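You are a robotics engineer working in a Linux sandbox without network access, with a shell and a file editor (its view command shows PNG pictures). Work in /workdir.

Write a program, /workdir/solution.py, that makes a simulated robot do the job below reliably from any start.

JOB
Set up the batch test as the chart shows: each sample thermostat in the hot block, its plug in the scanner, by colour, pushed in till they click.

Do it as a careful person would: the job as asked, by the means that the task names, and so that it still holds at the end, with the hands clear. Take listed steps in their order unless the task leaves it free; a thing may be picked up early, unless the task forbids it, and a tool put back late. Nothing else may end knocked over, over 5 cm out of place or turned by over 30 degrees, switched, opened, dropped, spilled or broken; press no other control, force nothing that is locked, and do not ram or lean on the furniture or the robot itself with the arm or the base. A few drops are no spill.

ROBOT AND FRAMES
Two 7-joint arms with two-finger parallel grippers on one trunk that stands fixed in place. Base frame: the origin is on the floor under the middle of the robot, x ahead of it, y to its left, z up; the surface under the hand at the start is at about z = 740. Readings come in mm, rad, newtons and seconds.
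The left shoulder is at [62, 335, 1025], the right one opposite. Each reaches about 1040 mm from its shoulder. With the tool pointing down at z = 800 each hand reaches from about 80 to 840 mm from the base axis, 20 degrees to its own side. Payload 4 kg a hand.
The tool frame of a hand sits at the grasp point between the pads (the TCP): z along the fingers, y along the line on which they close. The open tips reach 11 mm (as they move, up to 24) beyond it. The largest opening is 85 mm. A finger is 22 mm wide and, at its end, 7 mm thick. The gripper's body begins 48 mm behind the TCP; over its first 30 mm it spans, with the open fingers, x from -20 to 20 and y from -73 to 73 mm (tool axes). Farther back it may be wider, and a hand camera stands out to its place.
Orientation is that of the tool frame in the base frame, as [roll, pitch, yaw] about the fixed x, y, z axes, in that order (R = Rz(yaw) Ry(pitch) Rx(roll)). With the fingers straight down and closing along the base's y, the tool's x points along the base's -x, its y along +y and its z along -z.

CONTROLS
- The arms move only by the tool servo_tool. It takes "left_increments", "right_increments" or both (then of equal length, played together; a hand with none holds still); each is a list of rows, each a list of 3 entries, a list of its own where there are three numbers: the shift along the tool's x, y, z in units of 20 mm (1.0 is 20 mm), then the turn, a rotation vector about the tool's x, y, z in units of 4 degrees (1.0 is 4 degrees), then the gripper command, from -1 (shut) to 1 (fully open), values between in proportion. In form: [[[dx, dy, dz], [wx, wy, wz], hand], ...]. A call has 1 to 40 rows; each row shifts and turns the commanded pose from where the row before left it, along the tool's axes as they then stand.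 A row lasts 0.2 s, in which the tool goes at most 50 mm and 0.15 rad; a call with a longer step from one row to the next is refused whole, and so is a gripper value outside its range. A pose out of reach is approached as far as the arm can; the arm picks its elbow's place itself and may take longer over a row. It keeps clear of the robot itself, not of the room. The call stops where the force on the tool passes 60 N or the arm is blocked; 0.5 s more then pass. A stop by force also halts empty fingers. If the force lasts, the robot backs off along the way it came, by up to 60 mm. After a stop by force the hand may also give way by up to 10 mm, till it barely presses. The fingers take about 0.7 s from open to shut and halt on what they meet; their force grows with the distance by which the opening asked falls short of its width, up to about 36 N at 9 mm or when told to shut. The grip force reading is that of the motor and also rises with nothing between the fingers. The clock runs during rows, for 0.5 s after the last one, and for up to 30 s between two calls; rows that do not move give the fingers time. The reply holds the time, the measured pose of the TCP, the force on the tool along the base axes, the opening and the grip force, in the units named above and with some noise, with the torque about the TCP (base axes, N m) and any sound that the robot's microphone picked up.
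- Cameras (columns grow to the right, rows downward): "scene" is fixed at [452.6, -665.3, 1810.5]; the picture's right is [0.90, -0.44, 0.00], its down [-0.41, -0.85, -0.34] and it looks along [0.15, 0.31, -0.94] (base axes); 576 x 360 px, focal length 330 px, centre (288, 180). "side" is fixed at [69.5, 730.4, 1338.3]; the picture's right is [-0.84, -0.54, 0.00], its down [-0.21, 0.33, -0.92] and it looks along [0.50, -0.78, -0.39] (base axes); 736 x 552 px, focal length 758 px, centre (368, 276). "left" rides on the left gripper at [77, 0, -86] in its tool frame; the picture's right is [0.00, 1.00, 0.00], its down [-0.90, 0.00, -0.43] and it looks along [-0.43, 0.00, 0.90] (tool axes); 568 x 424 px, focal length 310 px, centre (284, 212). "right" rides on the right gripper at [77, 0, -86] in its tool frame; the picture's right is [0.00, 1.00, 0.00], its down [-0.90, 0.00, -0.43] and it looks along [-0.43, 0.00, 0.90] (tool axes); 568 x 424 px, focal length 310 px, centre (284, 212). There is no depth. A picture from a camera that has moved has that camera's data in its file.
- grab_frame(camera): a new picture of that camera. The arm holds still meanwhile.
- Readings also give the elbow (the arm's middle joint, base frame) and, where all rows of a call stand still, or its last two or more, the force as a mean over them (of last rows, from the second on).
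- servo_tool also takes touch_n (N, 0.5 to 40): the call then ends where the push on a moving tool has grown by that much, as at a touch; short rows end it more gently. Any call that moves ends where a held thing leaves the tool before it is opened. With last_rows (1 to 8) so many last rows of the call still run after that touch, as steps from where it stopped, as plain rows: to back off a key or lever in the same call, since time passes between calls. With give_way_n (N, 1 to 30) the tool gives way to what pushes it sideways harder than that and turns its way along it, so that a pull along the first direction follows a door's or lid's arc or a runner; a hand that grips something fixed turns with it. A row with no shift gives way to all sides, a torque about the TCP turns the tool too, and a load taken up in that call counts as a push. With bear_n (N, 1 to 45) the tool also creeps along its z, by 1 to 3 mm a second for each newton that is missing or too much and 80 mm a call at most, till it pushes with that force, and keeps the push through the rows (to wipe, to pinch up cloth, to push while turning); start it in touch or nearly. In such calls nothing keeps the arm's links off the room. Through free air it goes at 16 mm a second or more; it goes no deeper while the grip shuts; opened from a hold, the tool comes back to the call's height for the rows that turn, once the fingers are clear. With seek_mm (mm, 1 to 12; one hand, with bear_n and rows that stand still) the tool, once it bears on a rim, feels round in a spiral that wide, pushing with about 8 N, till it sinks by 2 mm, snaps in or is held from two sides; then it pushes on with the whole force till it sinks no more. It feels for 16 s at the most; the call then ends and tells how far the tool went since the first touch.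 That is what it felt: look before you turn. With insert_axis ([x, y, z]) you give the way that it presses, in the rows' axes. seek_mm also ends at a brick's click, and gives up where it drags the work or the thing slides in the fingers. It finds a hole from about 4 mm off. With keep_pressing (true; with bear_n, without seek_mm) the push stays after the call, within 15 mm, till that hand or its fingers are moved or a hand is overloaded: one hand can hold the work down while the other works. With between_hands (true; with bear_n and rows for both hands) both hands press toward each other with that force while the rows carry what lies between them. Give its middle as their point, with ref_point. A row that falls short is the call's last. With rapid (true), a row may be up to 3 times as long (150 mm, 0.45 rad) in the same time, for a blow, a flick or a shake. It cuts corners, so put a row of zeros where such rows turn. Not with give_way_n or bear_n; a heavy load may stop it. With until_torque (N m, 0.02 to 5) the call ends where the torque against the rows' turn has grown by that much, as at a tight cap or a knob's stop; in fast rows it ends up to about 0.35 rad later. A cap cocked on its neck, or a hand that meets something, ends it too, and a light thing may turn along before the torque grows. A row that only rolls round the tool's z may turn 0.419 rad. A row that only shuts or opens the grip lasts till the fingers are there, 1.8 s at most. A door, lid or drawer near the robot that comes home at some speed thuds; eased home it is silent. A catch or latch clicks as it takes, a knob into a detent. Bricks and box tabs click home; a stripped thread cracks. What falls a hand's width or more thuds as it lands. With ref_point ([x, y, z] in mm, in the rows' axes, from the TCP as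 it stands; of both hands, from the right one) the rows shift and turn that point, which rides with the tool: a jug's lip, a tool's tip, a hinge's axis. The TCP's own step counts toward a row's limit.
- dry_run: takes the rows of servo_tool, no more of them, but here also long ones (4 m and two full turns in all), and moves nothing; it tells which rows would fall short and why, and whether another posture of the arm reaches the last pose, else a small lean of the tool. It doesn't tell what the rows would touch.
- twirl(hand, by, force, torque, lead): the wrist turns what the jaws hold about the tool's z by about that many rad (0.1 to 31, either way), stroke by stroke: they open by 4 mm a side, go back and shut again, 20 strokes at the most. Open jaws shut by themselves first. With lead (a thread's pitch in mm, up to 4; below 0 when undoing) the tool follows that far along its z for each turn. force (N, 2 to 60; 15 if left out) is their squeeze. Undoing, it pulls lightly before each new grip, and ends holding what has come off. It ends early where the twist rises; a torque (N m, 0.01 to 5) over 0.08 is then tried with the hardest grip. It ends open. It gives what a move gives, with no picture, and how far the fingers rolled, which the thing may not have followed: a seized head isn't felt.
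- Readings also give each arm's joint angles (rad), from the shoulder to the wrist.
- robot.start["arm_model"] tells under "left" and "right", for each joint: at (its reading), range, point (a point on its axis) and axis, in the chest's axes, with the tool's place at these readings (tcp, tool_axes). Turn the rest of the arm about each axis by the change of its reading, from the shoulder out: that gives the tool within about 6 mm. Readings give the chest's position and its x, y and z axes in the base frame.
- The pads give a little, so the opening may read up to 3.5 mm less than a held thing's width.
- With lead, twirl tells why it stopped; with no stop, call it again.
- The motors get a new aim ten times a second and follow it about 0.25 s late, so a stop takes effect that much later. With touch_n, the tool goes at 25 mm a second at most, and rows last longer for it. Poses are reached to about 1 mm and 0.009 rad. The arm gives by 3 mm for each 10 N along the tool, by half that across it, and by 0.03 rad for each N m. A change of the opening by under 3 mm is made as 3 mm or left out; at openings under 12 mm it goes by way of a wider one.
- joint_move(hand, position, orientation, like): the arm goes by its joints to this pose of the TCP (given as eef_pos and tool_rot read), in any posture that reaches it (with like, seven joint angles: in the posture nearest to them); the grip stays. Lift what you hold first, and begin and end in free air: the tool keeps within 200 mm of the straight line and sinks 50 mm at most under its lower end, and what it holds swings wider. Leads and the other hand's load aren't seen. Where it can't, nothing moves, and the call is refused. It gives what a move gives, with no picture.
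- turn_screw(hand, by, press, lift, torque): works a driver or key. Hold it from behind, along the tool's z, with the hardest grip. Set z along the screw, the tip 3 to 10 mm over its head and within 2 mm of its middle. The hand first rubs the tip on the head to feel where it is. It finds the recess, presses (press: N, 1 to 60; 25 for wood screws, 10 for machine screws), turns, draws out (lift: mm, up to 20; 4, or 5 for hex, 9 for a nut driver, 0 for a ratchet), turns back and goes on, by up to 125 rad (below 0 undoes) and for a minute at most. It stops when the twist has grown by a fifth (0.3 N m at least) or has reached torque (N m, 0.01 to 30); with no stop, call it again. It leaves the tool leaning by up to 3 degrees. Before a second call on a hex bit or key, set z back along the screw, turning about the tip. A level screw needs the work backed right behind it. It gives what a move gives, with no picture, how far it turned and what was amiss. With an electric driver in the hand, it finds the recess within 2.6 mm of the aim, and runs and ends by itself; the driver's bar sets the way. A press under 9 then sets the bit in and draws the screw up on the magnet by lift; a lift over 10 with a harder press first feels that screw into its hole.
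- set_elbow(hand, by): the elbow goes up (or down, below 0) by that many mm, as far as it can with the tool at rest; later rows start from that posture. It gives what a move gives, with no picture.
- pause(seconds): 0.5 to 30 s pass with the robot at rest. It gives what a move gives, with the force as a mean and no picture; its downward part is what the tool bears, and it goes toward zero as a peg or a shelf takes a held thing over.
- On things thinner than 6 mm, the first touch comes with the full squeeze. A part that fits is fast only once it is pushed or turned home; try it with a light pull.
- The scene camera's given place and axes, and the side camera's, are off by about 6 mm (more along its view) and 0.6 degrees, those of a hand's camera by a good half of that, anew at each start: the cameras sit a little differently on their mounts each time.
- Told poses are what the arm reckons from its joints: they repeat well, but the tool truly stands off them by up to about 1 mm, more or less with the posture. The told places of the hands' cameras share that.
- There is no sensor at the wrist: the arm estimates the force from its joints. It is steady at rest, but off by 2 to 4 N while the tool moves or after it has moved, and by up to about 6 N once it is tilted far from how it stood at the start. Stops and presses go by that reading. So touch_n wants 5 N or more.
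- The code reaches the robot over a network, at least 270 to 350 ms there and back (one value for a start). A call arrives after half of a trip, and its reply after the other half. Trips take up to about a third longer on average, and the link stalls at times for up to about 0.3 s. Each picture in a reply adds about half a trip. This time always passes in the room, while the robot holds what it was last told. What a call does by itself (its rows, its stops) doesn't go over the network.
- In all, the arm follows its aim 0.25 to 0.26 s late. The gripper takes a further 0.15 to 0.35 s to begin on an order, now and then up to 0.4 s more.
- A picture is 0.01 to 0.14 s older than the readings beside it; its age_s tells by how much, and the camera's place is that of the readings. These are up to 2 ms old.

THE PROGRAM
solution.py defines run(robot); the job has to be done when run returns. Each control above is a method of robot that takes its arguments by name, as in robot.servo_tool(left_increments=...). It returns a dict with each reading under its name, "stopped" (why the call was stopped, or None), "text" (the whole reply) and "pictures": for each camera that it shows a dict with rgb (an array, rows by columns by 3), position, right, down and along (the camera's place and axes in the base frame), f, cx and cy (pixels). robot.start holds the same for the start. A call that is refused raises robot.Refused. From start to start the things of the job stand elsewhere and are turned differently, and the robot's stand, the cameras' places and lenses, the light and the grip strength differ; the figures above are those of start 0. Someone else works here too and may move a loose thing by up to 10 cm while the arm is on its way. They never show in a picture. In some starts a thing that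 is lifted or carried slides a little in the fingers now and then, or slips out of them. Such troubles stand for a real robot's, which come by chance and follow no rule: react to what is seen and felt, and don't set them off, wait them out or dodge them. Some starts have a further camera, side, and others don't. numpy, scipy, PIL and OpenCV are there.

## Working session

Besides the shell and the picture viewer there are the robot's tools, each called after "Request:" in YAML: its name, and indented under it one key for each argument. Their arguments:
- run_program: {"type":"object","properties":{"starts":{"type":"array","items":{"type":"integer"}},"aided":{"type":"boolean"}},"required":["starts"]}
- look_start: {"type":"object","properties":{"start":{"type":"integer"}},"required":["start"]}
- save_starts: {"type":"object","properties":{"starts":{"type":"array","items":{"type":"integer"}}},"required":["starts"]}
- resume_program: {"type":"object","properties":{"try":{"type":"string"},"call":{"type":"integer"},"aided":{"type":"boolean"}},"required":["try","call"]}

Start 0 reads:
time: 0.0
left_eef_pos: [453.7, 74.9, 1074.5]
left_tool_rot: [3.142, 0.0, 3.14]
left_wrist_force: [0.0, 0.0, 0.0]
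left_wrist_torque: [0.0, 0.0, 0.0]
left_opening: 85.2
left_grasp_force: 0.1
left_joint angles: [0.4, 0.396, -0.271, 1.285, 0.103, 1.475, 2.482]
left_elbow: [211.1, 271.8, 1414.0]
right_eef_pos: [521.7, -482.3, 1028.8]
right_tool_rot: [3.141, 0.002, -3.142]
right_wrist_force: [0.0, 0.0, 0.0]
right_wrist_torque: [0.0, 0.0, 0.0]
right_opening: 85.2
right_grasp_force: 0.1
right_joint angles: [0.227, 0.545, 0.937, 1.372, -0.435, 1.438, -2.447]
right_elbow: [277.9, -288.1, 1381.9]
chest position: [0.1, 0.1, 1024.7]
chest axes: [[1.0, -0.0004, 0.0], [0.0004, 1.0, 0.0], [0.0, 0.0, 1.0]]
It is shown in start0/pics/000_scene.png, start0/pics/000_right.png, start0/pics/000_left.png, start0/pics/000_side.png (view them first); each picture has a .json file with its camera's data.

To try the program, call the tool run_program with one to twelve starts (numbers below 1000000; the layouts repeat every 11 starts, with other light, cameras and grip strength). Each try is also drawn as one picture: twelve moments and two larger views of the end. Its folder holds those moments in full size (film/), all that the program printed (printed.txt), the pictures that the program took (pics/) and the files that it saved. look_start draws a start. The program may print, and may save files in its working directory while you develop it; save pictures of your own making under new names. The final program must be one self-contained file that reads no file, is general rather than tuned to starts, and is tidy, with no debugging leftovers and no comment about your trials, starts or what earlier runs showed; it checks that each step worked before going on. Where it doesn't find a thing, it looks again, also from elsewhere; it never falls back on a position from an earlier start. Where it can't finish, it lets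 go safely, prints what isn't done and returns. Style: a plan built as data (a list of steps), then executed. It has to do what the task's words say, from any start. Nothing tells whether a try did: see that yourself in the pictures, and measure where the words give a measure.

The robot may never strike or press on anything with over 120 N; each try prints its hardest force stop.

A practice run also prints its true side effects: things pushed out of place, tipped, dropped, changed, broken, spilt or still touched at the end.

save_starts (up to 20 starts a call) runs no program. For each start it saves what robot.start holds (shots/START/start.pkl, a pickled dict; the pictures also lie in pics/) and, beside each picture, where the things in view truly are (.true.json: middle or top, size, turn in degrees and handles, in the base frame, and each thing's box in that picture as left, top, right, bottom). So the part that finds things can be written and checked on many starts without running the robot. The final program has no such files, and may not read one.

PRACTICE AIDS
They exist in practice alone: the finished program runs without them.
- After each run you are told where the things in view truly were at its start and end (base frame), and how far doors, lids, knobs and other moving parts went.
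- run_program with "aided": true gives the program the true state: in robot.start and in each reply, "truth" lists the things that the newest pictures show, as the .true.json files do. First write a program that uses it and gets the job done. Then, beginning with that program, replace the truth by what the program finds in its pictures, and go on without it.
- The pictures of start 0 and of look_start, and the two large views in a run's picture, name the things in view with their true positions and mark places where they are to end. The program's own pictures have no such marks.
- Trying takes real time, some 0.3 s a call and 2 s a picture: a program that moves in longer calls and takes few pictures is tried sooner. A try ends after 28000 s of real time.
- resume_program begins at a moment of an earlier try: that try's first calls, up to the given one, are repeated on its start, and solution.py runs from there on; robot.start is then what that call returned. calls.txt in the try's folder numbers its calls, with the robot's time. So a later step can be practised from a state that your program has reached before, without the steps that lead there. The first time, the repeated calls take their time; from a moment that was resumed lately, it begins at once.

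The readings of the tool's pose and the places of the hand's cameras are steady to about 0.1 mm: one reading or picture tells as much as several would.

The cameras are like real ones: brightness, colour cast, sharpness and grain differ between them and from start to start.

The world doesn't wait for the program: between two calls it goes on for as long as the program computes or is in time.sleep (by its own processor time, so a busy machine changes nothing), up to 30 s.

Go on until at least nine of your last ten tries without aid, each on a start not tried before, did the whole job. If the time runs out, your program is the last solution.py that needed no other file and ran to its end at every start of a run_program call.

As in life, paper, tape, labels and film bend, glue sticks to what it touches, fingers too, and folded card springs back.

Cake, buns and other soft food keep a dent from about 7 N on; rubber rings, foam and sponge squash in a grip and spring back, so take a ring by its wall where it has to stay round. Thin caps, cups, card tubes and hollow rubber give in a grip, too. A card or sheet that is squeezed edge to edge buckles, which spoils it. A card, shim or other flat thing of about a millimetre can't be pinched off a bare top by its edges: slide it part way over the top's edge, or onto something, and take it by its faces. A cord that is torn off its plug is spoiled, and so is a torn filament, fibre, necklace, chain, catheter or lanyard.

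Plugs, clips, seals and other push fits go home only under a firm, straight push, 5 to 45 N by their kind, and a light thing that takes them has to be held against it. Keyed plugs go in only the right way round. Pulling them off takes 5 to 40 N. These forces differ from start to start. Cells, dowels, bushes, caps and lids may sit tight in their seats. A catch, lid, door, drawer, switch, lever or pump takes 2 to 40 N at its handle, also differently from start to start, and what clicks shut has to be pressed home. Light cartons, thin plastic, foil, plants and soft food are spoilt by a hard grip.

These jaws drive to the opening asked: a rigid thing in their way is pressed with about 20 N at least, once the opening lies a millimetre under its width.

```bash
cd /workdir; ls -laR . | head -50; cat start0/pics/*.json; nproc; python3 -c "import cv2, numpy, scipy; print(cv2.__version__, numpy.__version__, scipy.__version__)"
```

```text
.:
total 16
drwxr-xr-x  4 agent agent 4096 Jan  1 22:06 .
drwxr-xr-x 22 root  root  4096 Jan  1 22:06 ..
drwxr-xr-x  2 agent agent 4096 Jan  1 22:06 pics
drwxr-xr-x  3 agent agent 4096 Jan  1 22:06 start0

./pics:
total 8
drwxr-xr-x 2 agent agent 4096 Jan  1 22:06 .
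drwxr-xr-x 4 agent agent 4096 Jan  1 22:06 ..

./start0:
total 12
drwxr-xr-x 3 agent agent 4096 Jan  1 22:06 .
drwxr-xr-x 4 agent agent 4096 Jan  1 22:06 ..
drwxr-xr-x 2 agent agent 4096 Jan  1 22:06 pics

./start0/pics:
total 1520
drwxr-xr-x 2 agent agent   4096 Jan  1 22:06 .
drwxr-xr-x 3 agent agent   4096 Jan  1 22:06 ..
-rw-r--r-- 1 agent agent    193 Jan  1  1970 000_left.json
-rw-r--r-- 1 agent agent 277359 Jan  1  1970 000_left.png
-rw-r--r-- 1 agent agent    195 Jan  1  1970 000_right.json
-rw-r--r-- 1 agent agent 357563 Jan  1  1970 000_right.png
-rw-r--r-- 1 agent agent    196 Jan  1  1970 000_scene.json
-rw-r--r-- 1 agent agent 318918 Jan  1  1970 000_scene.png
-rw-r--r-- 1 agent agent    194 Jan  1  1970 000_side.json
-rw-r--r-- 1 agent agent 571506 Jan  1  1970 000_side.png
{"position": [376.8, 75.6, 1161.1], "right": [0.001, 1.0, -0.0004], "down": [0.9033, -0.0007, 0.4291], "along": [0.4291, -0.0008, -0.9033], "f": 309.9, "cx": 284.0, "cy": 212.0, "age_s": 0.021}{"position": [444.6, -482.4, 1114.3], "right": [0.0007, 1.0, -0.001], "down": [0.9026, -0.0002, 0.4304], "along": [0.4304, -0.0012, -0.9026], "f": 309.9, "cx": 284.0, "cy": 212.0, "age_s": 0.046}{"position": [452.6, -665.3, 1810.5], "right": [0.9002, -0.4354, 0.0], "down": [-0.409, -0.8457, -0.3429], "along": [0.1493, 0.3087, -0.9394], "f": 329.9, "cx": 288.0, "cy": 180.0, "age_s": 0.043}{"position": [69.5, 730.4, 1338.3], "right": [-0.8432, -0.5377, 0.0], "down": [-0.2074, 0.3253, -0.9226], "along": [0.496, -0.7779, -0.3858], "f": 758.3, "cx": 368.0, "cy": 276.0, "age_s": 0.03}2
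4.12.0 2.3.5 1.16.1
```

View /workdir/start0/pics/000_scene.png

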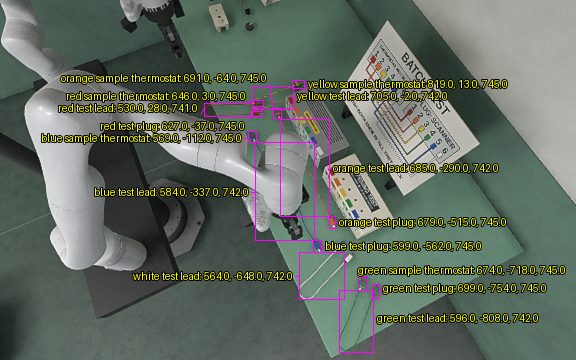

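View /workdir/start0/pics/000_right.png

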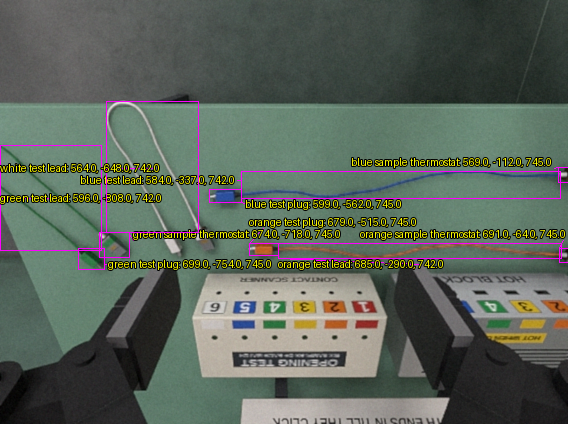

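View /workdir/start0/pics/000_left.png

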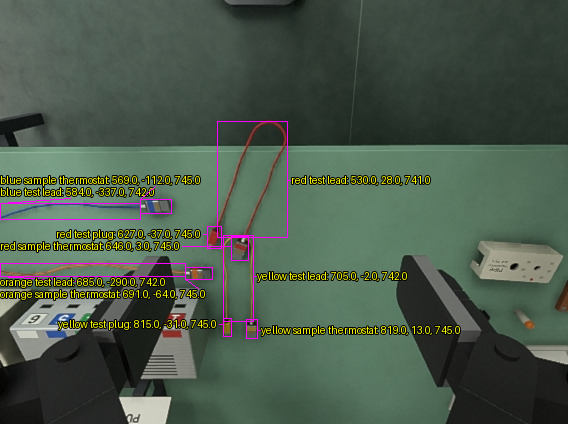

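View /workdir/start0/pics/000_side.png

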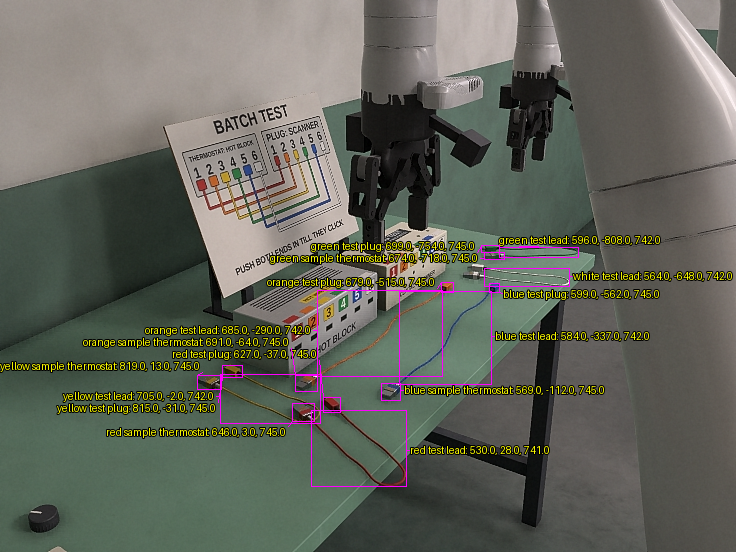

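Request:
save_starts:
  starts: [0,1,2,3,4,5,6,7,8,9,10]

```text
shots/0: start.pkl, pics/000_scene.true.json, pics/000_right.true.json, pics/000_left.true.json, pics/000_side.true.json
shots/1: start.pkl, pics/000_scene.true.json, pics/000_right.true.json, pics/000_left.true.json, pics/000_side.true.json
shots/2: start.pkl, pics/000_scene.true.json, pics/000_right.true.json, pics/000_left.true.json, pics/000_side.true.json
shots/3: start.pkl, pics/000_scene.true.json, pics/000_right.true.json, pics/000_left.true.json, pics/000_side.true.json
shots/4: start.pkl, pics/000_scene.true.json, pics/000_right.true.json, pics/000_left.true.json, pics/000_side.true.json
shots/5: start.pkl, pics/000_scene.true.json, pics/000_right.true.json, pics/000_left.true.json, pics/000_side.true.json
shots/6: start.pkl, pics/000_scene.true.json, pics/000_right.true.json, pics/000_left.true.json, pics/000_side.true.json
shots/7: start.pkl, pics/000_scene.true.json, pics/000_right.true.json, pics/000_left.true.json, pics/000_side.true.json
shots/8: start.pkl, pics/000_scene.true.json, pics/000_right.true.json, pics/000_left.true.json, pics/000_side.true.json
shots/9: start.pkl, pics/000_scene.true.json, pics/000_right.true.json, pics/000_left.true.json, pics/000_side.true.json
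shots/10: start.pkl, pics/000_scene.true.json, pics/000_right.true.json, pics/000_left.true.json, pics/000_side.true.json
```

```bash
cd /workdir; ls -R shots/0; for f in shots/0/pics/*.true.json; do echo $f; cat $f; echo; done; python3 -c "
import pickle
d=pickle.load(open('shots/0/start.pkl','rb'))
for k,v in d.items():
    if k=='pictures':
        for c,p in v.items(): print(c,{a:(b.shape if a=='rgb' else b) for a,b in p.items()})
    else: print(k,v)
"
```

```text
shots/0:
pics
start.pkl

shots/0/pics:
000_left.json
000_left.png
000_left.true.json
000_right.json
000_right.png
000_right.true.json
000_scene.json
000_scene.png
000_scene.true.json
000_side.json
000_side.png
000_side.true.json
shots/0/pics/000_left.true.json
{"time_s": 0.0, "things": [{"name": "red test lead", "centre": [530.0, 28.0, 741.0], "corners": [[606.0, -28.0, 745.0], [625.0, 12.0, 745.0], [469.0, 75.0, 740.0], [454.0, 45.0, 739.0]], "top_z": 745.0, "box": [217, 121, 287, 237]}, {"name": "red sample thermostat", "centre": [646.0, 3.0, 745.0], "size": [18.0, 10.0, 34.0], "yaw": -113.0, "tilt": 90, "foot_top_z": [740.0, 750.0], "box": [231, 236, 248, 260]}, {"name": "red test plug", "centre": [627.0, -37.0, 745.0], "size": [13.0, 11.0, 34.0], "yaw": -113.0, "tilt": 90, "foot_top_z": [740.0, 751.0], "box": [207, 226, 221, 248]}, {"name": "orange test lead", "centre": [685.0, -290.0, 742.0], "corners": [[680.0, -492.0, 745.0], [680.0, -492.0, 745.0], [691.0, -87.0, 745.0], [691.0, -87.0, 745.0]], "top_z": 745.0, "box": [0, 263, 185, 276]}, {"name": "orange sample thermostat", "centre": [691.0, -64.0, 745.0], "size": [18.0, 10.0, 34.0], "yaw": -2.0, "tilt": 90, "foot_top_z": [740.0, 750.0], "box": [185, 267, 212, 279]}, {"name": "orange test plug", "centre": [679.0, -515.0, 745.0], "size": [13.0, 11.0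, 34.0], "yaw": 178.0, "tilt": 90, "foot_top_z": [740.0, 751.0]}, {"name": "yellow test lead", "centre": [705.0, -2.0, 742.0], "corners": [[792.0, -29.0, 745.0], [796.0, 14.0, 745.0], [630.0, 16.0, 741.0], [630.0, -13.0, 741.0]], "top_z": 745.0, "box": [223, 235, 253, 321]}, {"name": "yellow sample thermostat", "centre": [819.0, 13.0, 745.0], "size": [18.0, 10.0, 34.0], "yaw": -93.0, "tilt": 90, "foot_top_z": [740.0, 750.0], "box": [246, 319, 257, 338]}, {"name": "yellow test plug", "centre": [815.0, -31.0, 745.0], "size": [13.0, 11.0, 34.0], "yaw": -93.0, "tilt": 90, "foot_top_z": [740.0, 751.0], "box": [223, 318, 231, 336]}, {"name": "green test lead", "centre": [596.0, -808.0, 742.0], "corners": [[545.0, -866.0, 741.0], [682.0, -768.0, 745.0], [656.0, -732.0, 745.0], [526.0, -843.0, 741.0]], "top_z": 745.0}, {"name": "green sample thermostat", "centre": [674.0, -718.0, 745.0], "size": [18.0, 10.0, 34.0], "yaw": -51.0, "tilt": 90, "foot_top_z": [740.0, 750.0]}, {"name": "green test plug", "centre": [699.0, -754.0, 745.0], "size": [13.0, 11.0, 34.0], "yaw": -52.0, "tilt": 90, "foot_top_z": [740.0, 751.0]}, {"name": "blue test lead", "centre": [584.0, -337.0, 742.0], "corners": [[598.0, -540.0, 745.0], [598.0, -540.0, 745.0], [571.0, -135.0, 745.0], [571.0, -135.0, 745.0]], "top_z": 745.0, "box": [0, 203, 140, 219]}, {"name": "blue sample thermostat", "centre": [569.0, -112.0, 745.0], "size": [18.0, 10.0, 34.0], "yaw": 4.0, "tilt": 90, "foot_top_z": [740.0, 750.0], "box": [140, 199, 171, 213]}, {"name": "blue test plug", "centre": [599.0, -562.0, 745.0], "size": [13.0, 11.0, 34.0], "yaw": -176.0, "tilt": 90, "foot_top_z": [740.0, 751.0]}, {"name": "white test lead", "centre": [564.0, -648.0, 742.0], "corners": [[498.0, -686.0, 741.0], [654.0, -641.0, 745.0], [642.0, -599.0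, 745.0], [489.0, -655.0, 741.0]], "top_z": 745.0}]}
shots/0/pics/000_right.true.json
{"time_s": 0.0, "things": [{"name": "red test lead", "centre": [530.0, 28.0, 741.0], "corners": [[606.0, -28.0, 745.0], [625.0, 12.0, 745.0], [469.0, 75.0, 740.0], [454.0, 45.0, 739.0]], "top_z": 745.0}, {"name": "red sample thermostat", "centre": [646.0, 3.0, 745.0], "size": [18.0, 10.0, 34.0], "yaw": -113.0, "tilt": 90, "foot_top_z": [740.0, 750.0]}, {"name": "red test plug", "centre": [627.0, -37.0, 745.0], "size": [13.0, 11.0, 34.0], "yaw": -113.0, "tilt": 90, "foot_top_z": [740.0, 751.0]}, {"name": "orange test lead", "centre": [685.0, -290.0, 742.0], "corners": [[680.0, -492.0, 745.0], [680.0, -492.0, 745.0], [691.0, -87.0, 745.0], [691.0, -87.0, 745.0]], "top_z": 745.0, "box": [278, 243, 561, 258]}, {"name": "orange sample thermostat", "centre": [691.0, -64.0, 745.0], "size": [18.0, 10.0, 34.0], "yaw": -2.0, "tilt": 90, "foot_top_z": [740.0, 750.0], "box": [559, 248, 568, 262]}, {"name": "orange test plug", "centre": [679.0, -515.0, 745.0], "size": [13.0, 11.0, 34.0], "yaw": 178.0, "tilt": 90, "foot_top_z": [740.0, 751.0], "box": [249, 243, 278, 255]}, {"name": "yellow test lead", "centre": [705.0, -2.0, 742.0], "corners": [[792.0, -29.0, 745.0], [796.0, 14.0, 745.0], [630.0, 16.0, 741.0], [630.0, -13.0, 741.0]], "top_z": 745.0}, {"name": "yellow sample thermostat", "centre": [819.0, 13.0, 745.0], "size": [18.0, 10.0, 34.0], "yaw": -93.0, "tilt": 90, "foot_top_z": [740.0, 750.0]}, {"name": "yellow test plug", "centre": [815.0, -31.0, 745.0], "size": [13.0, 11.0, 34.0], "yaw": -93.0, "tilt": 90, "foot_top_z": [740.0, 751.0]}, {"name": "green test lead", "centre": [596.0, -808.0, 742.0], "corners": [[545.0, -866.0, 741.0], [682.0, -768.0, 745.0], [656.0, -732.0, 745.0], [526.0, -843.0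, 741.0]], "top_z": 745.0, "box": [0, 145, 101, 250]}, {"name": "green sample thermostat", "centre": [674.0, -718.0, 745.0], "size": [18.0, 10.0, 34.0], "yaw": -51.0, "tilt": 90, "foot_top_z": [740.0, 750.0], "box": [99, 232, 129, 257]}, {"name": "green test plug", "centre": [699.0, -754.0, 745.0], "size": [13.0, 11.0, 34.0], "yaw": -52.0, "tilt": 90, "foot_top_z": [740.0, 751.0], "box": [78, 248, 104, 269]}, {"name": "blue test lead", "centre": [584.0, -337.0, 742.0], "corners": [[598.0, -540.0, 745.0], [598.0, -540.0, 745.0], [571.0, -135.0, 745.0], [571.0, -135.0, 745.0]], "top_z": 745.0, "box": [241, 171, 560, 198]}, {"name": "blue sample thermostat", "centre": [569.0, -112.0, 745.0], "size": [18.0, 10.0, 34.0], "yaw": 4.0, "tilt": 90, "foot_top_z": [740.0, 750.0], "box": [558, 167, 568, 182]}, {"name": "blue test plug", "centre": [599.0, -562.0, 745.0], "size": [13.0, 11.0, 34.0], "yaw": -176.0, "tilt": 90, "foot_top_z": [740.0, 751.0], "box": [209, 189, 241, 202]}, {"name": "white test lead", "centre": [564.0, -648.0, 742.0], "corners": [[498.0, -686.0, 741.0], [654.0, -641.0, 745.0], [642.0, -599.0, 745.0], [489.0, -655.0, 741.0]], "top_z": 745.0, "box": [106, 101, 198, 232]}]}
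shots/0/pics/000_scene.true.json
{"time_s": 0.0, "things": [{"name": "red test lead", "centre": [530.0, 28.0, 741.0], "corners": [[606.0, -28.0, 745.0], [625.0, 12.0, 745.0], [469.0, 75.0, 740.0], [454.0, 45.0, 739.0]], "top_z": 745.0, "box": [204, 103, 252, 116]}, {"name": "red sample thermostat", "centre": [646.0, 3.0, 745.0], "size": [18.0, 10.0, 34.0], "yaw": -113.0, "tilt": 90, "foot_top_z": [740.0, 750.0], "box": [252, 100, 263, 106]}, {"name": "red test plug", "centre": [627.0, -37.0, 745.0], "size": [13.0, 11.0, 34.0], "yaw": -113.0, "tilt": 90, "foot_top_z": [740.0, 751.0], "box": [251, 111, 262, 116]}, {"name": "orange test lead", "centre": [685.0, -290.0, 742.0], "corners": [[680.0, -492.0, 745.0], [680.0, -492.0, 745.0], [691.0, -87.0, 745.0], [691.0, -87.0, 745.0]], "top_z": 745.0, "box": [280, 119, 329, 216]}, {"name": "orange sample thermostat", "centre": [691.0, -64.0, 745.0], "size": [18.0, 10.0, 34.0], "yaw": -2.0, "tilt": 90, "foot_top_z": [740.0, 750.0], "box": [273, 108, 281, 118]}, {"name": "orange test plug", "centre": [679.0, -515.0, 745.0], "size": [13.0, 11.0, 34.0], "yaw": 178.0, "tilt": 90, "foot_top_z": [740.0, 751.0], "box": [329, 216, 335, 228]}, {"name": "yellow test lead", "centre": [705.0, -2.0, 742.0], "corners": [[792.0, -29.0, 745.0], [796.0, 14.0, 745.0], [630.0, 16.0, 741.0], [630.0, -13.0, 741.0]], "top_z": 745.0, "box": [252, 86, 293, 109]}, {"name": "yellow sample thermostat", "centre": [819.0, 13.0, 745.0], "size": [18.0, 10.0, 34.0], "yaw": -93.0, "tilt": 90, "foot_top_z": [740.0, 750.0], "box": [292, 80, 304, 88]}, {"name": "yellow test plug", "centre": [815.0, -31.0, 745.0], "size": [13.0, 11.0, 34.0], "yaw": -93.0, "tilt": 90, "foot_top_z": [740.0, 751.0]}, {"name": "green test lead", "centre": [596.0, -808.0, 742.0], "corners":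 [[545.0, -866.0, 741.0], [682.0, -768.0, 745.0], [656.0, -732.0, 745.0], [526.0, -843.0, 741.0]], "top_z": 745.0, "box": [339, 290, 373, 352]}, {"name": "green sample thermostat", "centre": [674.0, -718.0, 745.0], "size": [18.0, 10.0, 34.0], "yaw": -51.0, "tilt": 90, "foot_top_z": [740.0, 750.0], "box": [358, 276, 367, 290]}, {"name": "green test plug", "centre": [699.0, -754.0, 745.0], "size": [13.0, 11.0, 34.0], "yaw": -52.0, "tilt": 90, "foot_top_z": [740.0, 751.0], "box": [372, 284, 379, 298]}, {"name": "blue test lead", "centre": [584.0, -337.0, 742.0], "corners": [[598.0, -540.0, 745.0], [598.0, -540.0, 745.0], [571.0, -135.0, 745.0], [571.0, -135.0, 745.0]], "top_z": 745.0, "box": [255, 142, 314, 240]}, {"name": "blue sample thermostat", "centre": [569.0, -112.0, 745.0], "size": [18.0, 10.0, 34.0], "yaw": 4.0, "tilt": 90, "foot_top_z": [740.0, 750.0], "box": [248, 131, 256, 142]}, {"name": "blue test plug", "centre": [599.0, -562.0, 745.0], "size": [13.0, 11.0, 34.0], "yaw": -176.0, "tilt": 90, "foot_top_z": [740.0, 751.0], "box": [313, 240, 321, 252]}, {"name": "white test lead", "centre": [564.0, -648.0, 742.0], "corners": [[498.0, -686.0, 741.0], [654.0, -641.0, 745.0], [642.0, -599.0, 745.0], [489.0, -655.0, 741.0]], "top_z": 745.0, "box": [299, 252, 344, 299]}]}
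shots/0/pics/000_side.true.json
{"time_s": 0.0, "things": [{"name": "red test lead", "centre": [530.0, 28.0, 741.0], "corners": [[606.0, -28.0, 745.0], [625.0, 12.0, 745.0], [469.0, 75.0, 740.0], [454.0, 45.0, 739.0]], "top_z": 745.0, "box": [311, 410, 406, 486]}, {"name": "red sample thermostat", "centre": [646.0, 3.0, 745.0], "size": [18.0, 10.0, 34.0], "yaw": -113.0, "tilt": 90, "foot_top_z": [740.0, 750.0], "box": [292, 403, 314, 421]}, {"name": "red test plug", "centre": [627.0, -37.0, 745.0], "size": [13.0, 11.0, 34.0], "yaw": -113.0, "tilt": 90, "foot_top_z": [740.0, 751.0], "box": [323, 397, 340, 412]}, {"name": "orange test lead", "centre": [685.0, -290.0, 742.0], "corners": [[680.0, -492.0, 745.0], [680.0, -492.0, 745.0], [691.0, -87.0, 745.0], [691.0, -87.0, 745.0]], "top_z": 745.0, "box": [317, 290, 442, 376]}, {"name": "orange sample thermostat", "centre": [691.0, -64.0, 745.0], "size": [18.0, 10.0, 34.0], "yaw": -2.0, "tilt": 90, "foot_top_z": [740.0, 750.0], "box": [295, 375, 317, 391]}, {"name": "orange test plug", "centre": [679.0, -515.0, 745.0], "size": [13.0, 11.0, 34.0], "yaw": 178.0, "tilt": 90, "foot_top_z": [740.0, 751.0], "box": [441, 282, 453, 292]}, {"name": "yellow test lead", "centre": [705.0, -2.0, 742.0], "corners": [[792.0, -29.0, 745.0], [796.0, 14.0, 745.0], [630.0, 16.0, 741.0], [630.0, -13.0, 741.0]], "top_z": 745.0, "box": [220, 374, 320, 423]}, {"name": "yellow sample thermostat", "centre": [819.0, 13.0, 745.0], "size": [18.0, 10.0, 34.0], "yaw": -93.0, "tilt": 90, "foot_top_z": [740.0, 750.0], "box": [197, 375, 221, 389]}, {"name": "yellow test plug", "centre": [815.0, -31.0, 745.0], "size": [13.0, 11.0, 34.0], "yaw": -93.0, "tilt": 90, "foot_top_z": [740.0, 751.0], "box": [222, 365, 242, 377]}, {"name": "green test lead", "centre":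 [596.0, -808.0, 742.0], "corners": [[545.0, -866.0, 741.0], [682.0, -768.0, 745.0], [656.0, -732.0, 745.0], [526.0, -843.0, 741.0]], "top_z": 745.0, "box": [499, 247, 578, 257]}, {"name": "green sample thermostat", "centre": [674.0, -718.0, 745.0], "size": [18.0, 10.0, 34.0], "yaw": -51.0, "tilt": 90, "foot_top_z": [740.0, 750.0], "box": [484, 252, 504, 259]}, {"name": "green test plug", "centre": [699.0, -754.0, 745.0], "size": [13.0, 11.0, 34.0], "yaw": -52.0, "tilt": 90, "foot_top_z": [740.0, 751.0], "box": [481, 245, 499, 252]}, {"name": "blue test lead", "centre": [584.0, -337.0, 742.0], "corners": [[598.0, -540.0, 745.0], [598.0, -540.0, 745.0], [571.0, -135.0, 745.0], [571.0, -135.0, 745.0]], "top_z": 745.0, "box": [399, 291, 491, 384]}, {"name": "blue sample thermostat", "centre": [569.0, -112.0, 745.0], "size": [18.0, 10.0, 34.0], "yaw": 4.0, "tilt": 90, "foot_top_z": [740.0, 750.0], "box": [381, 383, 400, 400]}, {"name": "blue test plug", "centre": [599.0, -562.0, 745.0], "size": [13.0, 11.0, 34.0], "yaw": -176.0, "tilt": 90, "foot_top_z": [740.0, 751.0], "box": [489, 283, 499, 292]}, {"name": "white test lead", "centre": [564.0, -648.0, 742.0], "corners": [[498.0, -686.0, 741.0], [654.0, -641.0, 745.0], [642.0, -599.0, 745.0], [489.0, -655.0, 741.0]], "top_z": 745.0, "box": [484, 268, 569, 286]}]}
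stopped None
text time: 0.0
left_eef_pos: [453.7, 74.9, 1074.5]
left_tool_rot: [3.142, 0.0, 3.14]
left_wrist_force: [0.0, 0.0, 0.0]
left_wrist_torque: [0.0, 0.0, 0.0]
left_opening: 85.2
left_grasp_force: 0.1
left_joint angles: [0.4, 0.396, -0.271, 1.285, 0.103, 1.475, 2.482]
left_elbow: [211.1, 271.8, 1414.0]
right_eef_pos: [521.7, -482.3, 1028.8]
right_tool_rot: [3.141, 0.002, -3.142]
right_wrist_force: [0.0, 0.0, 0.0]
right_wrist_torque: [0.0, 0.0, 0.0]
right_opening: 85.2
right_grasp_force: 0.1
right_joint angles: [0.227, 0.545, 0.937, 1.372, -0.435, 1.438, -2.447]
right_elbow: [277.9, -288.1, 1381.9]
chest position: [0.1, 0.1, 1024.7]
chest axes: [[1.0, -0.0004, 0.0], [0.0004, 1.0, 0.0], [0.0, 0.0, 1.0]]
time 0.0
left_eef_pos [453.7, 74.9, 1074.5]
left_tool_rot [3.142, 0.0, 3.14]
left_wrist_force [0.0, 0.0, 0.0]
left_wrist_torque [0.0, 0.0, 0.0]
left_opening 85.2
left_grasp_force 0.1
left_joint angles [0.4, 0.396, -0.271, 1.285, 0.103, 1.475, 2.482]
left_elbow [211.1, 271.8, 1414.0]
right_eef_pos [521.7, -482.3, 1028.8]
right_tool_rot [3.141, 0.002, -3.142]
right_wrist_force [0.0, 0.0, 0.0]
right_wrist_torque [0.0, 0.0, 0.0]
right_opening 85.2
right_grasp_force 0.1
right_joint angles [0.227, 0.545, 0.937, 1.372, -0.435, 1.438, -2.447]
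right_elbow [277.9, -288.1, 1381.9]
chest position [0.1, 0.1, 1024.7]
chest axes [[1.0, -0.0004, 0.0], [0.0004, 1.0, 0.0], [0.0, 0.0, 1.0]]
scene {'position': array([ 452.6, -665.3, 1810.5]), 'right': array([ 0.9002, -0.4354,  0.    ]), 'down': array([-0.409 , -0.8457, -0.3429]), 'along': array([ 0.1493,  0.3087, -0.9394]), 'f': 329.9, 'cx': 288.0, 'cy': 180.0, 'age_s': 0.043, 'rgb': (360, 576, 3)}
right {'position': array([ 444.6, -482.4, 1114.3]), 'right': array([ 7.e-04,  1.e+00, -1.e-03]), 'down': array([ 9.026e-01, -2.000e-04,  4.304e-01]), 'along': array([ 0.4304, -0.0012, -0.9026]), 'f': 309.9, 'cx': 284.0, 'cy': 212.0, 'age_s': 0.046, 'rgb': (424, 568, 3)}
left {'position': array([ 376.8,   75.6, 1161.1]), 'right': array([ 1.e-03,  1.e+00, -4.e-04]), 'down': array([ 9.033e-01, -7.000e-04,  4.291e-01]), 'along': array([ 4.291e-01, -8.000e-04, -9.033e-01]), 'f': 309.9, 'cx': 284.0, 'cy': 212.0, 'age_s': 0.021, 'rgb': (424, 568, 3)}
side {'position': array([  69.5,  730.4, 1338.3]), 'right': array([-0.8432, -0.5377,  0.    ]), 'down': array([-0.2074,  0.3253, -0.9226]), 'along': array([ 0.496 , -0.7779, -0.3858]), 'f': 758.3, 'cx': 368.0, 'cy': 276.0, 'age_s': 0.03, 'rgb': (552, 736, 3)}
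arm_model {'left': {'at': [0.39985, 0.39671, -0.27053, 1.28404, 0.10385, 1.4748, 2.48186], 'range': [[-3.05433, 3.05433], [-2.19911, 2.19911], [-3.05433, 3.05433], [0.03491, 2.53073], [-3.05433, 3.05433], [-2.04204, 2.04204], [-3.05433, 3.05433]], 'point': [[60.0, 330.0, -128.4], [62.1, 335.0, 0.0], [139.4, 309.2, 194.0], [210.5, 272.5, 388.7], [370.5, 140.2, 369.3], [453.7, 75.4, 359.1], [453.5, 75.3, 191.7]], 'axis': [[0.0, 0.0, -1.0], [0.3893, 0.9211, 0.0], [0.3559, -0.1504, 0.9223], [0.6021, 0.7917, -0.1033], [0.7862, -0.6105, -0.0963], [0.6133, 0.7898, -0.0001], [-0.0004, 0.0001, -1.0]], 'slides': [False, False, False, False, False, False, False], 'tcp': [453.4, 75.3, 49.6], 'tool_axes': [[-1.0, 0.0005, 0.0004], [0.0005, 1.0, 0.0001], [-0.0004, 0.0001, -1.0]]}, 'right': {'at': [0.22742, 0.54489, 0.93672, 1.37096, -0.43494, 1.43815, -2.44765], 'range': [[-3.05433, 3.05433], [-2.19911, 2.19911], [-3.05433, 3.05433], [0.03491, 2.53073], [-3.05433, 3.05433], [-2.04204, 2.04204], [-3.05433, 3.05433]], 'point': [[60.0, -330.0, -128.4], [61.2, -335.2, 0.0], [168.9, -316.9, 179.9], [278.6, -287.6, 357.2], [440.8, -415.1, 327.1], [521.7, -482.1, 313.2], [521.9, -482.1, 145.8]], 'axis': [[0.0, 0.0, 1.0], [-0.2255, 0.9742, 0.0], [-0.505, -0.1169, -0.8552], [0.5376, 0.7325, -0.4176], [-0.7621, 0.6341, 0.1312], [0.6396, 0.7687, 0.0001], [-0.0009, 0.0006, 1.0]], 'slides': [False, False, False, False, False, False, False], 'tcp': [522.0, -482.2, 3.7], 'tool_axes': [[-1.0, 0.0, -0.0009], [0.0, 1.0, -0.0006], [0.0009, -0.0006, -1.0]]}}
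```

```bash
cd /workdir; mkdir -p v; cat > mont.py <<'E'
import cv2,numpy as np,sys
def mont(files,out,cols=3,scale=1.0):
    ims=[cv2.imread(f) if isinstance(f,str) else f for f in files]
    h=max(i.shape[0] for i in ims if i is not None);w=max(i.shape[1] for i in ims if i is not None)
    rows=(len(ims)+cols-1)//cols
    M=np.zeros((rows*h,cols*w,3),np.uint8)
    for k,i in enumerate(ims):
        if i is None: continue
        M[(k//cols)*h:(k//cols)*h+i.shape[0],(k%cols)*w:(k%cols)*w+i.shape[1]]=i
    if scale!=1: M=cv2.resize(M,None,fx=scale,fy=scale,interpolation=cv2.INTER_AREA if scale<1 else cv2.INTER_CUBIC)
    cv2.imwrite(out,M)
E
python3 -c "
from mont import *
mont([f'shots/{i}/pics/000_scene.png' for i in range(11)],'v/scene.png',3)
mont([f'shots/{i}/pics/000_side.png' for i in range(11)],'v/side.png',3,0.8)
import pickle,json
for i in range(11):
    d=pickle.load(open(f'shots/{i}/start.pkl','rb'))
    print(i,list(d['pictures']),d['left_eef_pos'],d['left_tool_rot'],d['right_eef_pos'],d['right_tool_rot'],d['chest position'], d['pictures']['scene']['position'], [round(p['f']) for p in d['pictures'].values()])
    t=json.load(open(f'shots/{i}/pics/000_scene.true.json'))
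    for x in t['things']:
        if 'lead' not in x['name']: print('    ',x['name'],x['centre'],x.get('size'),x.get('yaw'),x.get('tilt'))
"
```

```text
0 ['scene', 'right', 'left', 'side'] [453.7, 74.9, 1074.5] [3.142, 0.0, 3.14] [521.7, -482.3, 1028.8] [3.141, 0.002, -3.142] [0.1, 0.1, 1024.7] [ 452.6 -665.3 1810.5] [330, 310, 310, 758]
     red sample thermostat [646.0, 3.0, 745.0] [18.0, 10.0, 34.0] -113.0 90
     red test plug [627.0, -37.0, 745.0] [13.0, 11.0, 34.0] -113.0 90
     orange sample thermostat [691.0, -64.0, 745.0] [18.0, 10.0, 34.0] -2.0 90
     orange test plug [679.0, -515.0, 745.0] [13.0, 11.0, 34.0] 178.0 90
     yellow sample thermostat [819.0, 13.0, 745.0] [18.0, 10.0, 34.0] -93.0 90
     yellow test plug [815.0, -31.0, 745.0] [13.0, 11.0, 34.0] -93.0 90
     green sample thermostat [674.0, -718.0, 745.0] [18.0, 10.0, 34.0] -51.0 90
     green test plug [699.0, -754.0, 745.0] [13.0, 11.0, 34.0] -52.0 90
     blue sample thermostat [569.0, -112.0, 745.0] [18.0, 10.0, 34.0] 4.0 90
     blue test plug [599.0, -562.0, 745.0] [13.0, 11.0, 34.0] -176.0 90
1 ['scene', 'right', 'left', 'side'] [415.4, 197.2, 1093.2] [3.141, 0.002, -3.14] [436.6, -143.9, 1123.8] [3.142, 0.0, 3.14] [-0.1, -0.0, 1024.8] [ 401.1   92.2 1851.6] [447, 310, 310, 618]
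     red sample thermostat [633.0, 240.0, 745.0] [18.0, 10.0, 34.0] -92.0 90
     red test plug [629.0, 197.0, 745.0] [13.0, 11.0, 34.0] -92.0 90
     orange sample thermostat [681.0, 144.0, 745.0] [18.0, 10.0, 34.0] 2.0 90
     orange test plug [694.0, -307.0, 745.0] [13.0, 11.0, 34.0] -178.0 90
     yellow sample thermostat [673.0, 361.0, 745.0] [18.0, 10.0, 34.0] -95.0 90
     yellow test plug [667.0, 317.0, 745.0] [13.0, 11.0, 34.0] -95.0 90
     green sample thermostat [723.0, -475.0, 745.0] [18.0, 10.0, 34.0] -51.0 90
     green test plug [749.0, -510.0, 745.0] [13.0, 11.0, 34.0] -51.0 90
     blue sample thermostat [625.0, 150.0, 745.0] [18.0, 10.0, 34.0] -9.0 90
     blue test plug [556.0, -297.0, 745.0] [13.0, 11.0, 34.0] 171.0 90
2 ['scene', 'right', 'left', 'side'] [374.5, -33.6, 1033.8] [-3.14, -0.002, -3.141] [163.3, -658.5, 1101.5] [3.142, 0.0, 3.142] [-0.0, -0.1, 1024.7] [ 467.7 -139.7 1809.1] [353, 310, 310, 660]
     red sample thermostat [686.0, -262.0, 745.0] [18.0, 10.0, 34.0] -136.0 90
     red test plug [652.0, -291.0, 745.0] [13.0, 11.0, 34.0] -136.0 90
     orange sample thermostat [582.0, -381.0, 745.0] [18.0, 10.0, 34.0] -53.0 90
     orange test plug [221.0, -653.0, 745.0] [13.0, 11.0, 34.0] 127.0 90
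     yellow sample thermostat [762.0, -285.0, 745.0] [18.0, 10.0, 34.0] -139.0 90
     yellow test plug [727.0, -312.0, 745.0] [13.0, 11.0, 34.0] -139.0 90
     green sample thermostat [166.0, -774.0, 745.0] [18.0, 10.0, 34.0] -101.0 90
     green test plug [155.0, -816.0, 745.0] [13.0, 11.0, 34.0] -102.0 90
     blue sample thermostat [520.0, -218.0, 745.0] [18.0, 10.0, 34.0] -36.0 90
     blue test plug [254.0, -583.0, 745.0] [13.0, 11.0, 34.0] 144.0 90
3 ['scene', 'right', 'left', 'side'] [452.4, -81.0, 1053.4] [3.141, 0.0, -3.141] [473.4, -541.2, 1080.4] [-3.14, -0.002, 3.142] [-0.0, 0.1, 1024.7] [ 199.3 -447.  1867.9] [441, 310, 310, 697]
     red sample thermostat [892.0, -329.0, 745.0] [18.0, 10.0, 34.0] -153.0 90
     red test plug [852.0, -347.0, 745.0] [13.0, 11.0, 34.0] -153.0 90
     orange sample thermostat [648.0, -279.0, 745.0] [18.0, 10.0, 34.0] -44.0 90
     orange test plug [333.0, -603.0, 745.0] [13.0, 11.0, 34.0] 136.0 90
     yellow sample thermostat [843.0, -223.0, 745.0] [18.0, 10.0, 34.0] -148.0 90
     yellow test plug [805.0, -245.0, 745.0] [13.0, 11.0, 34.0] -148.0 90
     green sample thermostat [321.0, -832.0, 745.0] [18.0, 10.0, 34.0] -118.0 90
     green test plug [298.0, -869.0, 745.0] [13.0, 11.0, 34.0] -118.0 90
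     blue sample thermostat [610.0, -242.0, 745.0] [18.0, 10.0, 34.0] -50.0 90
     blue test plug [261.0, -529.0, 745.0] [13.0, 11.0, 34.0] 129.0 90
4 ['scene', 'right', 'left', 'side'] [501.4, 317.6, 1028.1] [-3.14, 0.0, 3.138] [450.5, -91.5, 1073.8] [3.142, 0.0, -3.142] [0.0, -0.1, 1024.8] [ 466.5 -229.9 1858.5] [337, 310, 310, 670]
     red sample thermostat [830.0, 346.0, 745.0] [18.0, 10.0, 34.0] -58.0 90
     red test plug [852.0, 308.0, 745.0] [13.0, 11.0, 34.0] -58.0 90
     orange sample thermostat [634.0, 228.0, 745.0] [18.0, 10.0, 34.0] 0.0 90
     orange test plug [660.0, -217.0, 745.0] [13.0, 11.0, 34.0] -177.0 90
     yellow sample thermostat [739.0, 477.0, 745.0] [18.0, 10.0, 34.0] -102.0 90
     yellow test plug [728.0, 435.0, 745.0] [13.0, 11.0, 34.0] -102.0 90
     green sample thermostat [706.0, -382.0, 745.0] [18.0, 10.0, 34.0] -81.0 90
     green test plug [711.0, -425.0, 745.0] [13.0, 11.0, 34.0] -81.0 90
     blue sample thermostat [684.0, 229.0, 745.0] [18.0, 10.0, 34.0] -12.0 90
     blue test plug [591.0, -213.0, 745.0] [13.0, 11.0, 34.0] 168.0 90
5 ['scene', 'right', 'left', 'side'] [453.8, -72.6, 1037.7] [3.141, -0.001, -3.141] [171.4, -662.0, 1075.0] [-3.14, 0.002, 3.141] [-0.3, -0.0, 1024.8] [ 190.  -310.7 1857.8] [437, 310, 310, 721]
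     red sample thermostat [643.0, -251.0, 746.0] [18.0, 10.0, 34.0] -129.0 93
     red test plug [615.0, -284.0, 745.0] [13.0, 11.0, 34.0] -129.0 90
     orange sample thermostat [560.0, -304.0, 745.0] [18.0, 10.0, 34.0] -44.0 90
     orange test plug [246.0, -629.0, 745.0] [13.0, 11.0, 34.0] 136.0 90
     yellow sample thermostat [828.0, -347.0, 745.0] [18.0, 10.0, 34.0] -125.0 90
     yellow test plug [801.0, -382.0, 745.0] [13.0, 11.0, 34.0] -125.0 90
     green sample thermostat [318.0, -899.0, 745.0] [18.0, 10.0, 34.0] -142.0 90
     green test plug [282.0, -924.0, 745.0] [13.0, 11.0, 34.0] -142.0 90
     blue sample thermostat [507.0, -273.0, 745.0] [18.0, 10.0, 34.0] -40.0 90
     blue test plug [214.0, -618.0, 745.0] [13.0, 11.0, 34.0] 140.0 90
6 ['scene', 'right', 'left', 'side'] [473.1, 266.9, 1020.6] [3.142, 0.0, -3.142] [505.3, -199.3, 1035.3] [3.14, 0.0, 3.138] [0.0, -0.2, 1024.8] [ 467.4  226.  1841.5] [361, 310, 310, 699]
     red sample thermostat [808.0, 359.0, 745.0] [18.0, 10.0, 34.0] -64.0 90
     red test plug [826.0, 319.0, 745.0] [13.0, 11.0, 34.0] -64.0 90
     orange sample thermostat [618.0, 146.0, 745.0] [18.0, 10.0, 34.0] 2.0 90
     orange test plug [636.0, -305.0, 745.0] [13.0, 11.0, 34.0] -178.0 90
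     yellow sample thermostat [725.0, 347.0, 745.0] [18.0, 10.0, 34.0] -57.0 90
     yellow test plug [747.0, 309.0, 745.0] [13.0, 11.0, 34.0] -57.0 90
     green sample thermostat [787.0, -408.0, 745.0] [18.0, 10.0, 34.0] -125.0 90
     green test plug [760.0, -443.0, 745.0] [13.0, 11.0, 34.0] -125.0 90
     blue sample thermostat [569.0, 152.0, 745.0] [18.0, 10.0, 34.0] -3.0 90
     blue test plug [544.0, -299.0, 745.0] [13.0, 11.0, 34.0] 177.0 90
7 ['scene', 'right', 'left', 'side'] [415.0, 197.1, 1082.5] [3.141, -0.002, -3.141] [523.8, -142.9, 1032.4] [3.14, 0.0, -3.142] [-0.0, -0.0, 1024.9] [ 480.8 -265.5 1816.4] [393, 310, 310, 758]
     red sample thermostat [672.0, 303.0, 745.0] [18.0, 10.0, 34.0] -76.0 90
     red test plug [681.0, 260.0, 745.0] [13.0, 11.0, 34.0] -76.0 90
     orange sample thermostat [611.0, 173.0, 745.0] [18.0, 10.0, 34.0] 0.0 90
     orange test plug [607.0, -278.0, 745.0] [13.0, 11.0, 34.0] 179.0 90
     yellow sample thermostat [608.0, 292.0, 745.0] [18.0, 10.0, 34.0] -81.0 90
     yellow test plug [612.0, 248.0, 745.0] [13.0, 11.0, 34.0] -81.0 90
     green sample thermostat [883.0, -378.0, 745.0] [18.0, 10.0, 34.0] -116.0 90
     green test plug [862.0, -416.0, 745.0] [13.0, 11.0, 34.0] -116.0 90
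     blue sample thermostat [555.0, 156.0, 745.0] [18.0, 10.0, 34.0] -4.0 90
     blue test plug [524.0, -295.0, 745.0] [13.0, 11.0, 34.0] 176.0 90
8 ['scene', 'right', 'left', 'side'] [375.7, -18.2, 1111.0] [-3.141, 0.0, 3.14] [463.1, -553.2, 1057.2] [-3.141, 0.0, 3.142] [-0.3, 0.1, 1024.8] [ 593.8   23.7 1866.1] [395, 310, 310, 758]
     red sample thermostat [842.0, -258.0, 745.0] [18.0, 10.0, 34.0] -110.0 90
     red test plug [825.0, -298.0, 745.0] [13.0, 11.0, 34.0] -110.0 90
     orange sample thermostat [652.0, -271.0, 745.0] [18.0, 10.0, 34.0] -46.0 90
     orange test plug [330.0, -584.0, 745.0] [13.0, 11.0, 34.0] 132.0 90
     yellow sample thermostat [982.0, -247.0, 745.0] [18.0, 10.0, 34.0] -172.0 90
     yellow test plug [939.0, -251.0, 745.0] [13.0, 11.0, 34.0] -172.0 90
     green sample thermostat [258.0, -689.0, 745.0] [18.0, 10.0, 34.0] -135.0 90
     green test plug [226.0, -718.0, 745.0] [13.0, 11.0, 34.0] -135.0 90
     blue sample thermostat [659.0, -185.0, 745.0] [18.0, 10.0, 34.0] -35.0 90
     blue test plug [408.0, -557.0, 745.0] [13.0, 11.0, 34.0] 146.0 90
9 ['scene', 'right', 'left', 'side'] [455.5, 353.5, 1111.2] [3.141, 0.0, 3.14] [452.1, -85.1, 1091.5] [-3.14, 0.0, -3.141] [-0.0, 0.1, 1025.0] [ 285.4  -90.8 2193.4] [494, 310, 310, 758]
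     red sample thermostat [783.0, 366.0, 745.0] [18.0, 10.0, 34.0] -93.0 90
     red test plug [778.0, 322.0, 745.0] [13.0, 11.0, 34.0] -93.0 90
     orange sample thermostat [654.0, 288.0, 745.0] [18.0, 10.0, 34.0] 0.0 90
     orange test plug [651.0, -164.0, 745.0] [13.0, 11.0, 34.0] 180.0 90
     yellow sample thermostat [659.0, 479.0, 745.0] [18.0, 10.0, 34.0] -56.0 90
     yellow test plug [682.0, 441.0, 745.0] [13.0, 11.0, 34.0] -56.0 90
     green sample thermostat [655.0, -382.0, 745.0] [18.0, 10.0, 34.0] -100.0 90
     green test plug [643.0, -425.0, 745.0] [13.0, 11.0, 34.0] -99.0 90
     blue sample thermostat [573.0, 240.0, 745.0] [18.0, 10.0, 34.0] 1.0 90
     blue test plug [582.0, -211.0, 745.0] [13.0, 11.0, 34.0] -179.0 90
10 ['scene', 'right', 'left', 'side'] [486.8, 242.3, 1024.9] [3.142, 0.0, 3.142] [446.6, -109.4, 1071.1] [-3.142, 0.0, 3.14] [-0.0, -0.1, 1024.9] [ 464.3  -51.2 1882.9] [427, 310, 310, 616]
     red sample thermostat [875.0, 324.0, 745.0] [18.0, 10.0, 34.0] -93.0 90
     red test plug [870.0, 280.0, 745.0] [13.0, 11.0, 34.0] -94.0 90
     orange sample thermostat [611.0, 217.0, 745.0] [18.0, 10.0, 34.0] 2.0 90
     orange test plug [626.0, -235.0, 745.0] [13.0, 11.0, 34.0] -178.0 90
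     yellow sample thermostat [720.0, 425.0, 745.0] [18.0, 10.0, 34.0] -102.0 90
     yellow test plug [709.0, 383.0, 745.0] [13.0, 11.0, 34.0] -102.0 90
     green sample thermostat [679.0, -425.0, 745.0] [18.0, 10.0, 34.0] -124.0 90
     green test plug [653.0, -461.0, 745.0] [13.0, 11.0, 34.0] -124.0 90
     blue sample thermostat [577.0, 141.0, 745.0] [18.0, 10.0, 34.0] 4.0 90
     blue test plug [609.0, -310.0, 745.0] [13.0, 11.0, 34.0] -176.0 90
```

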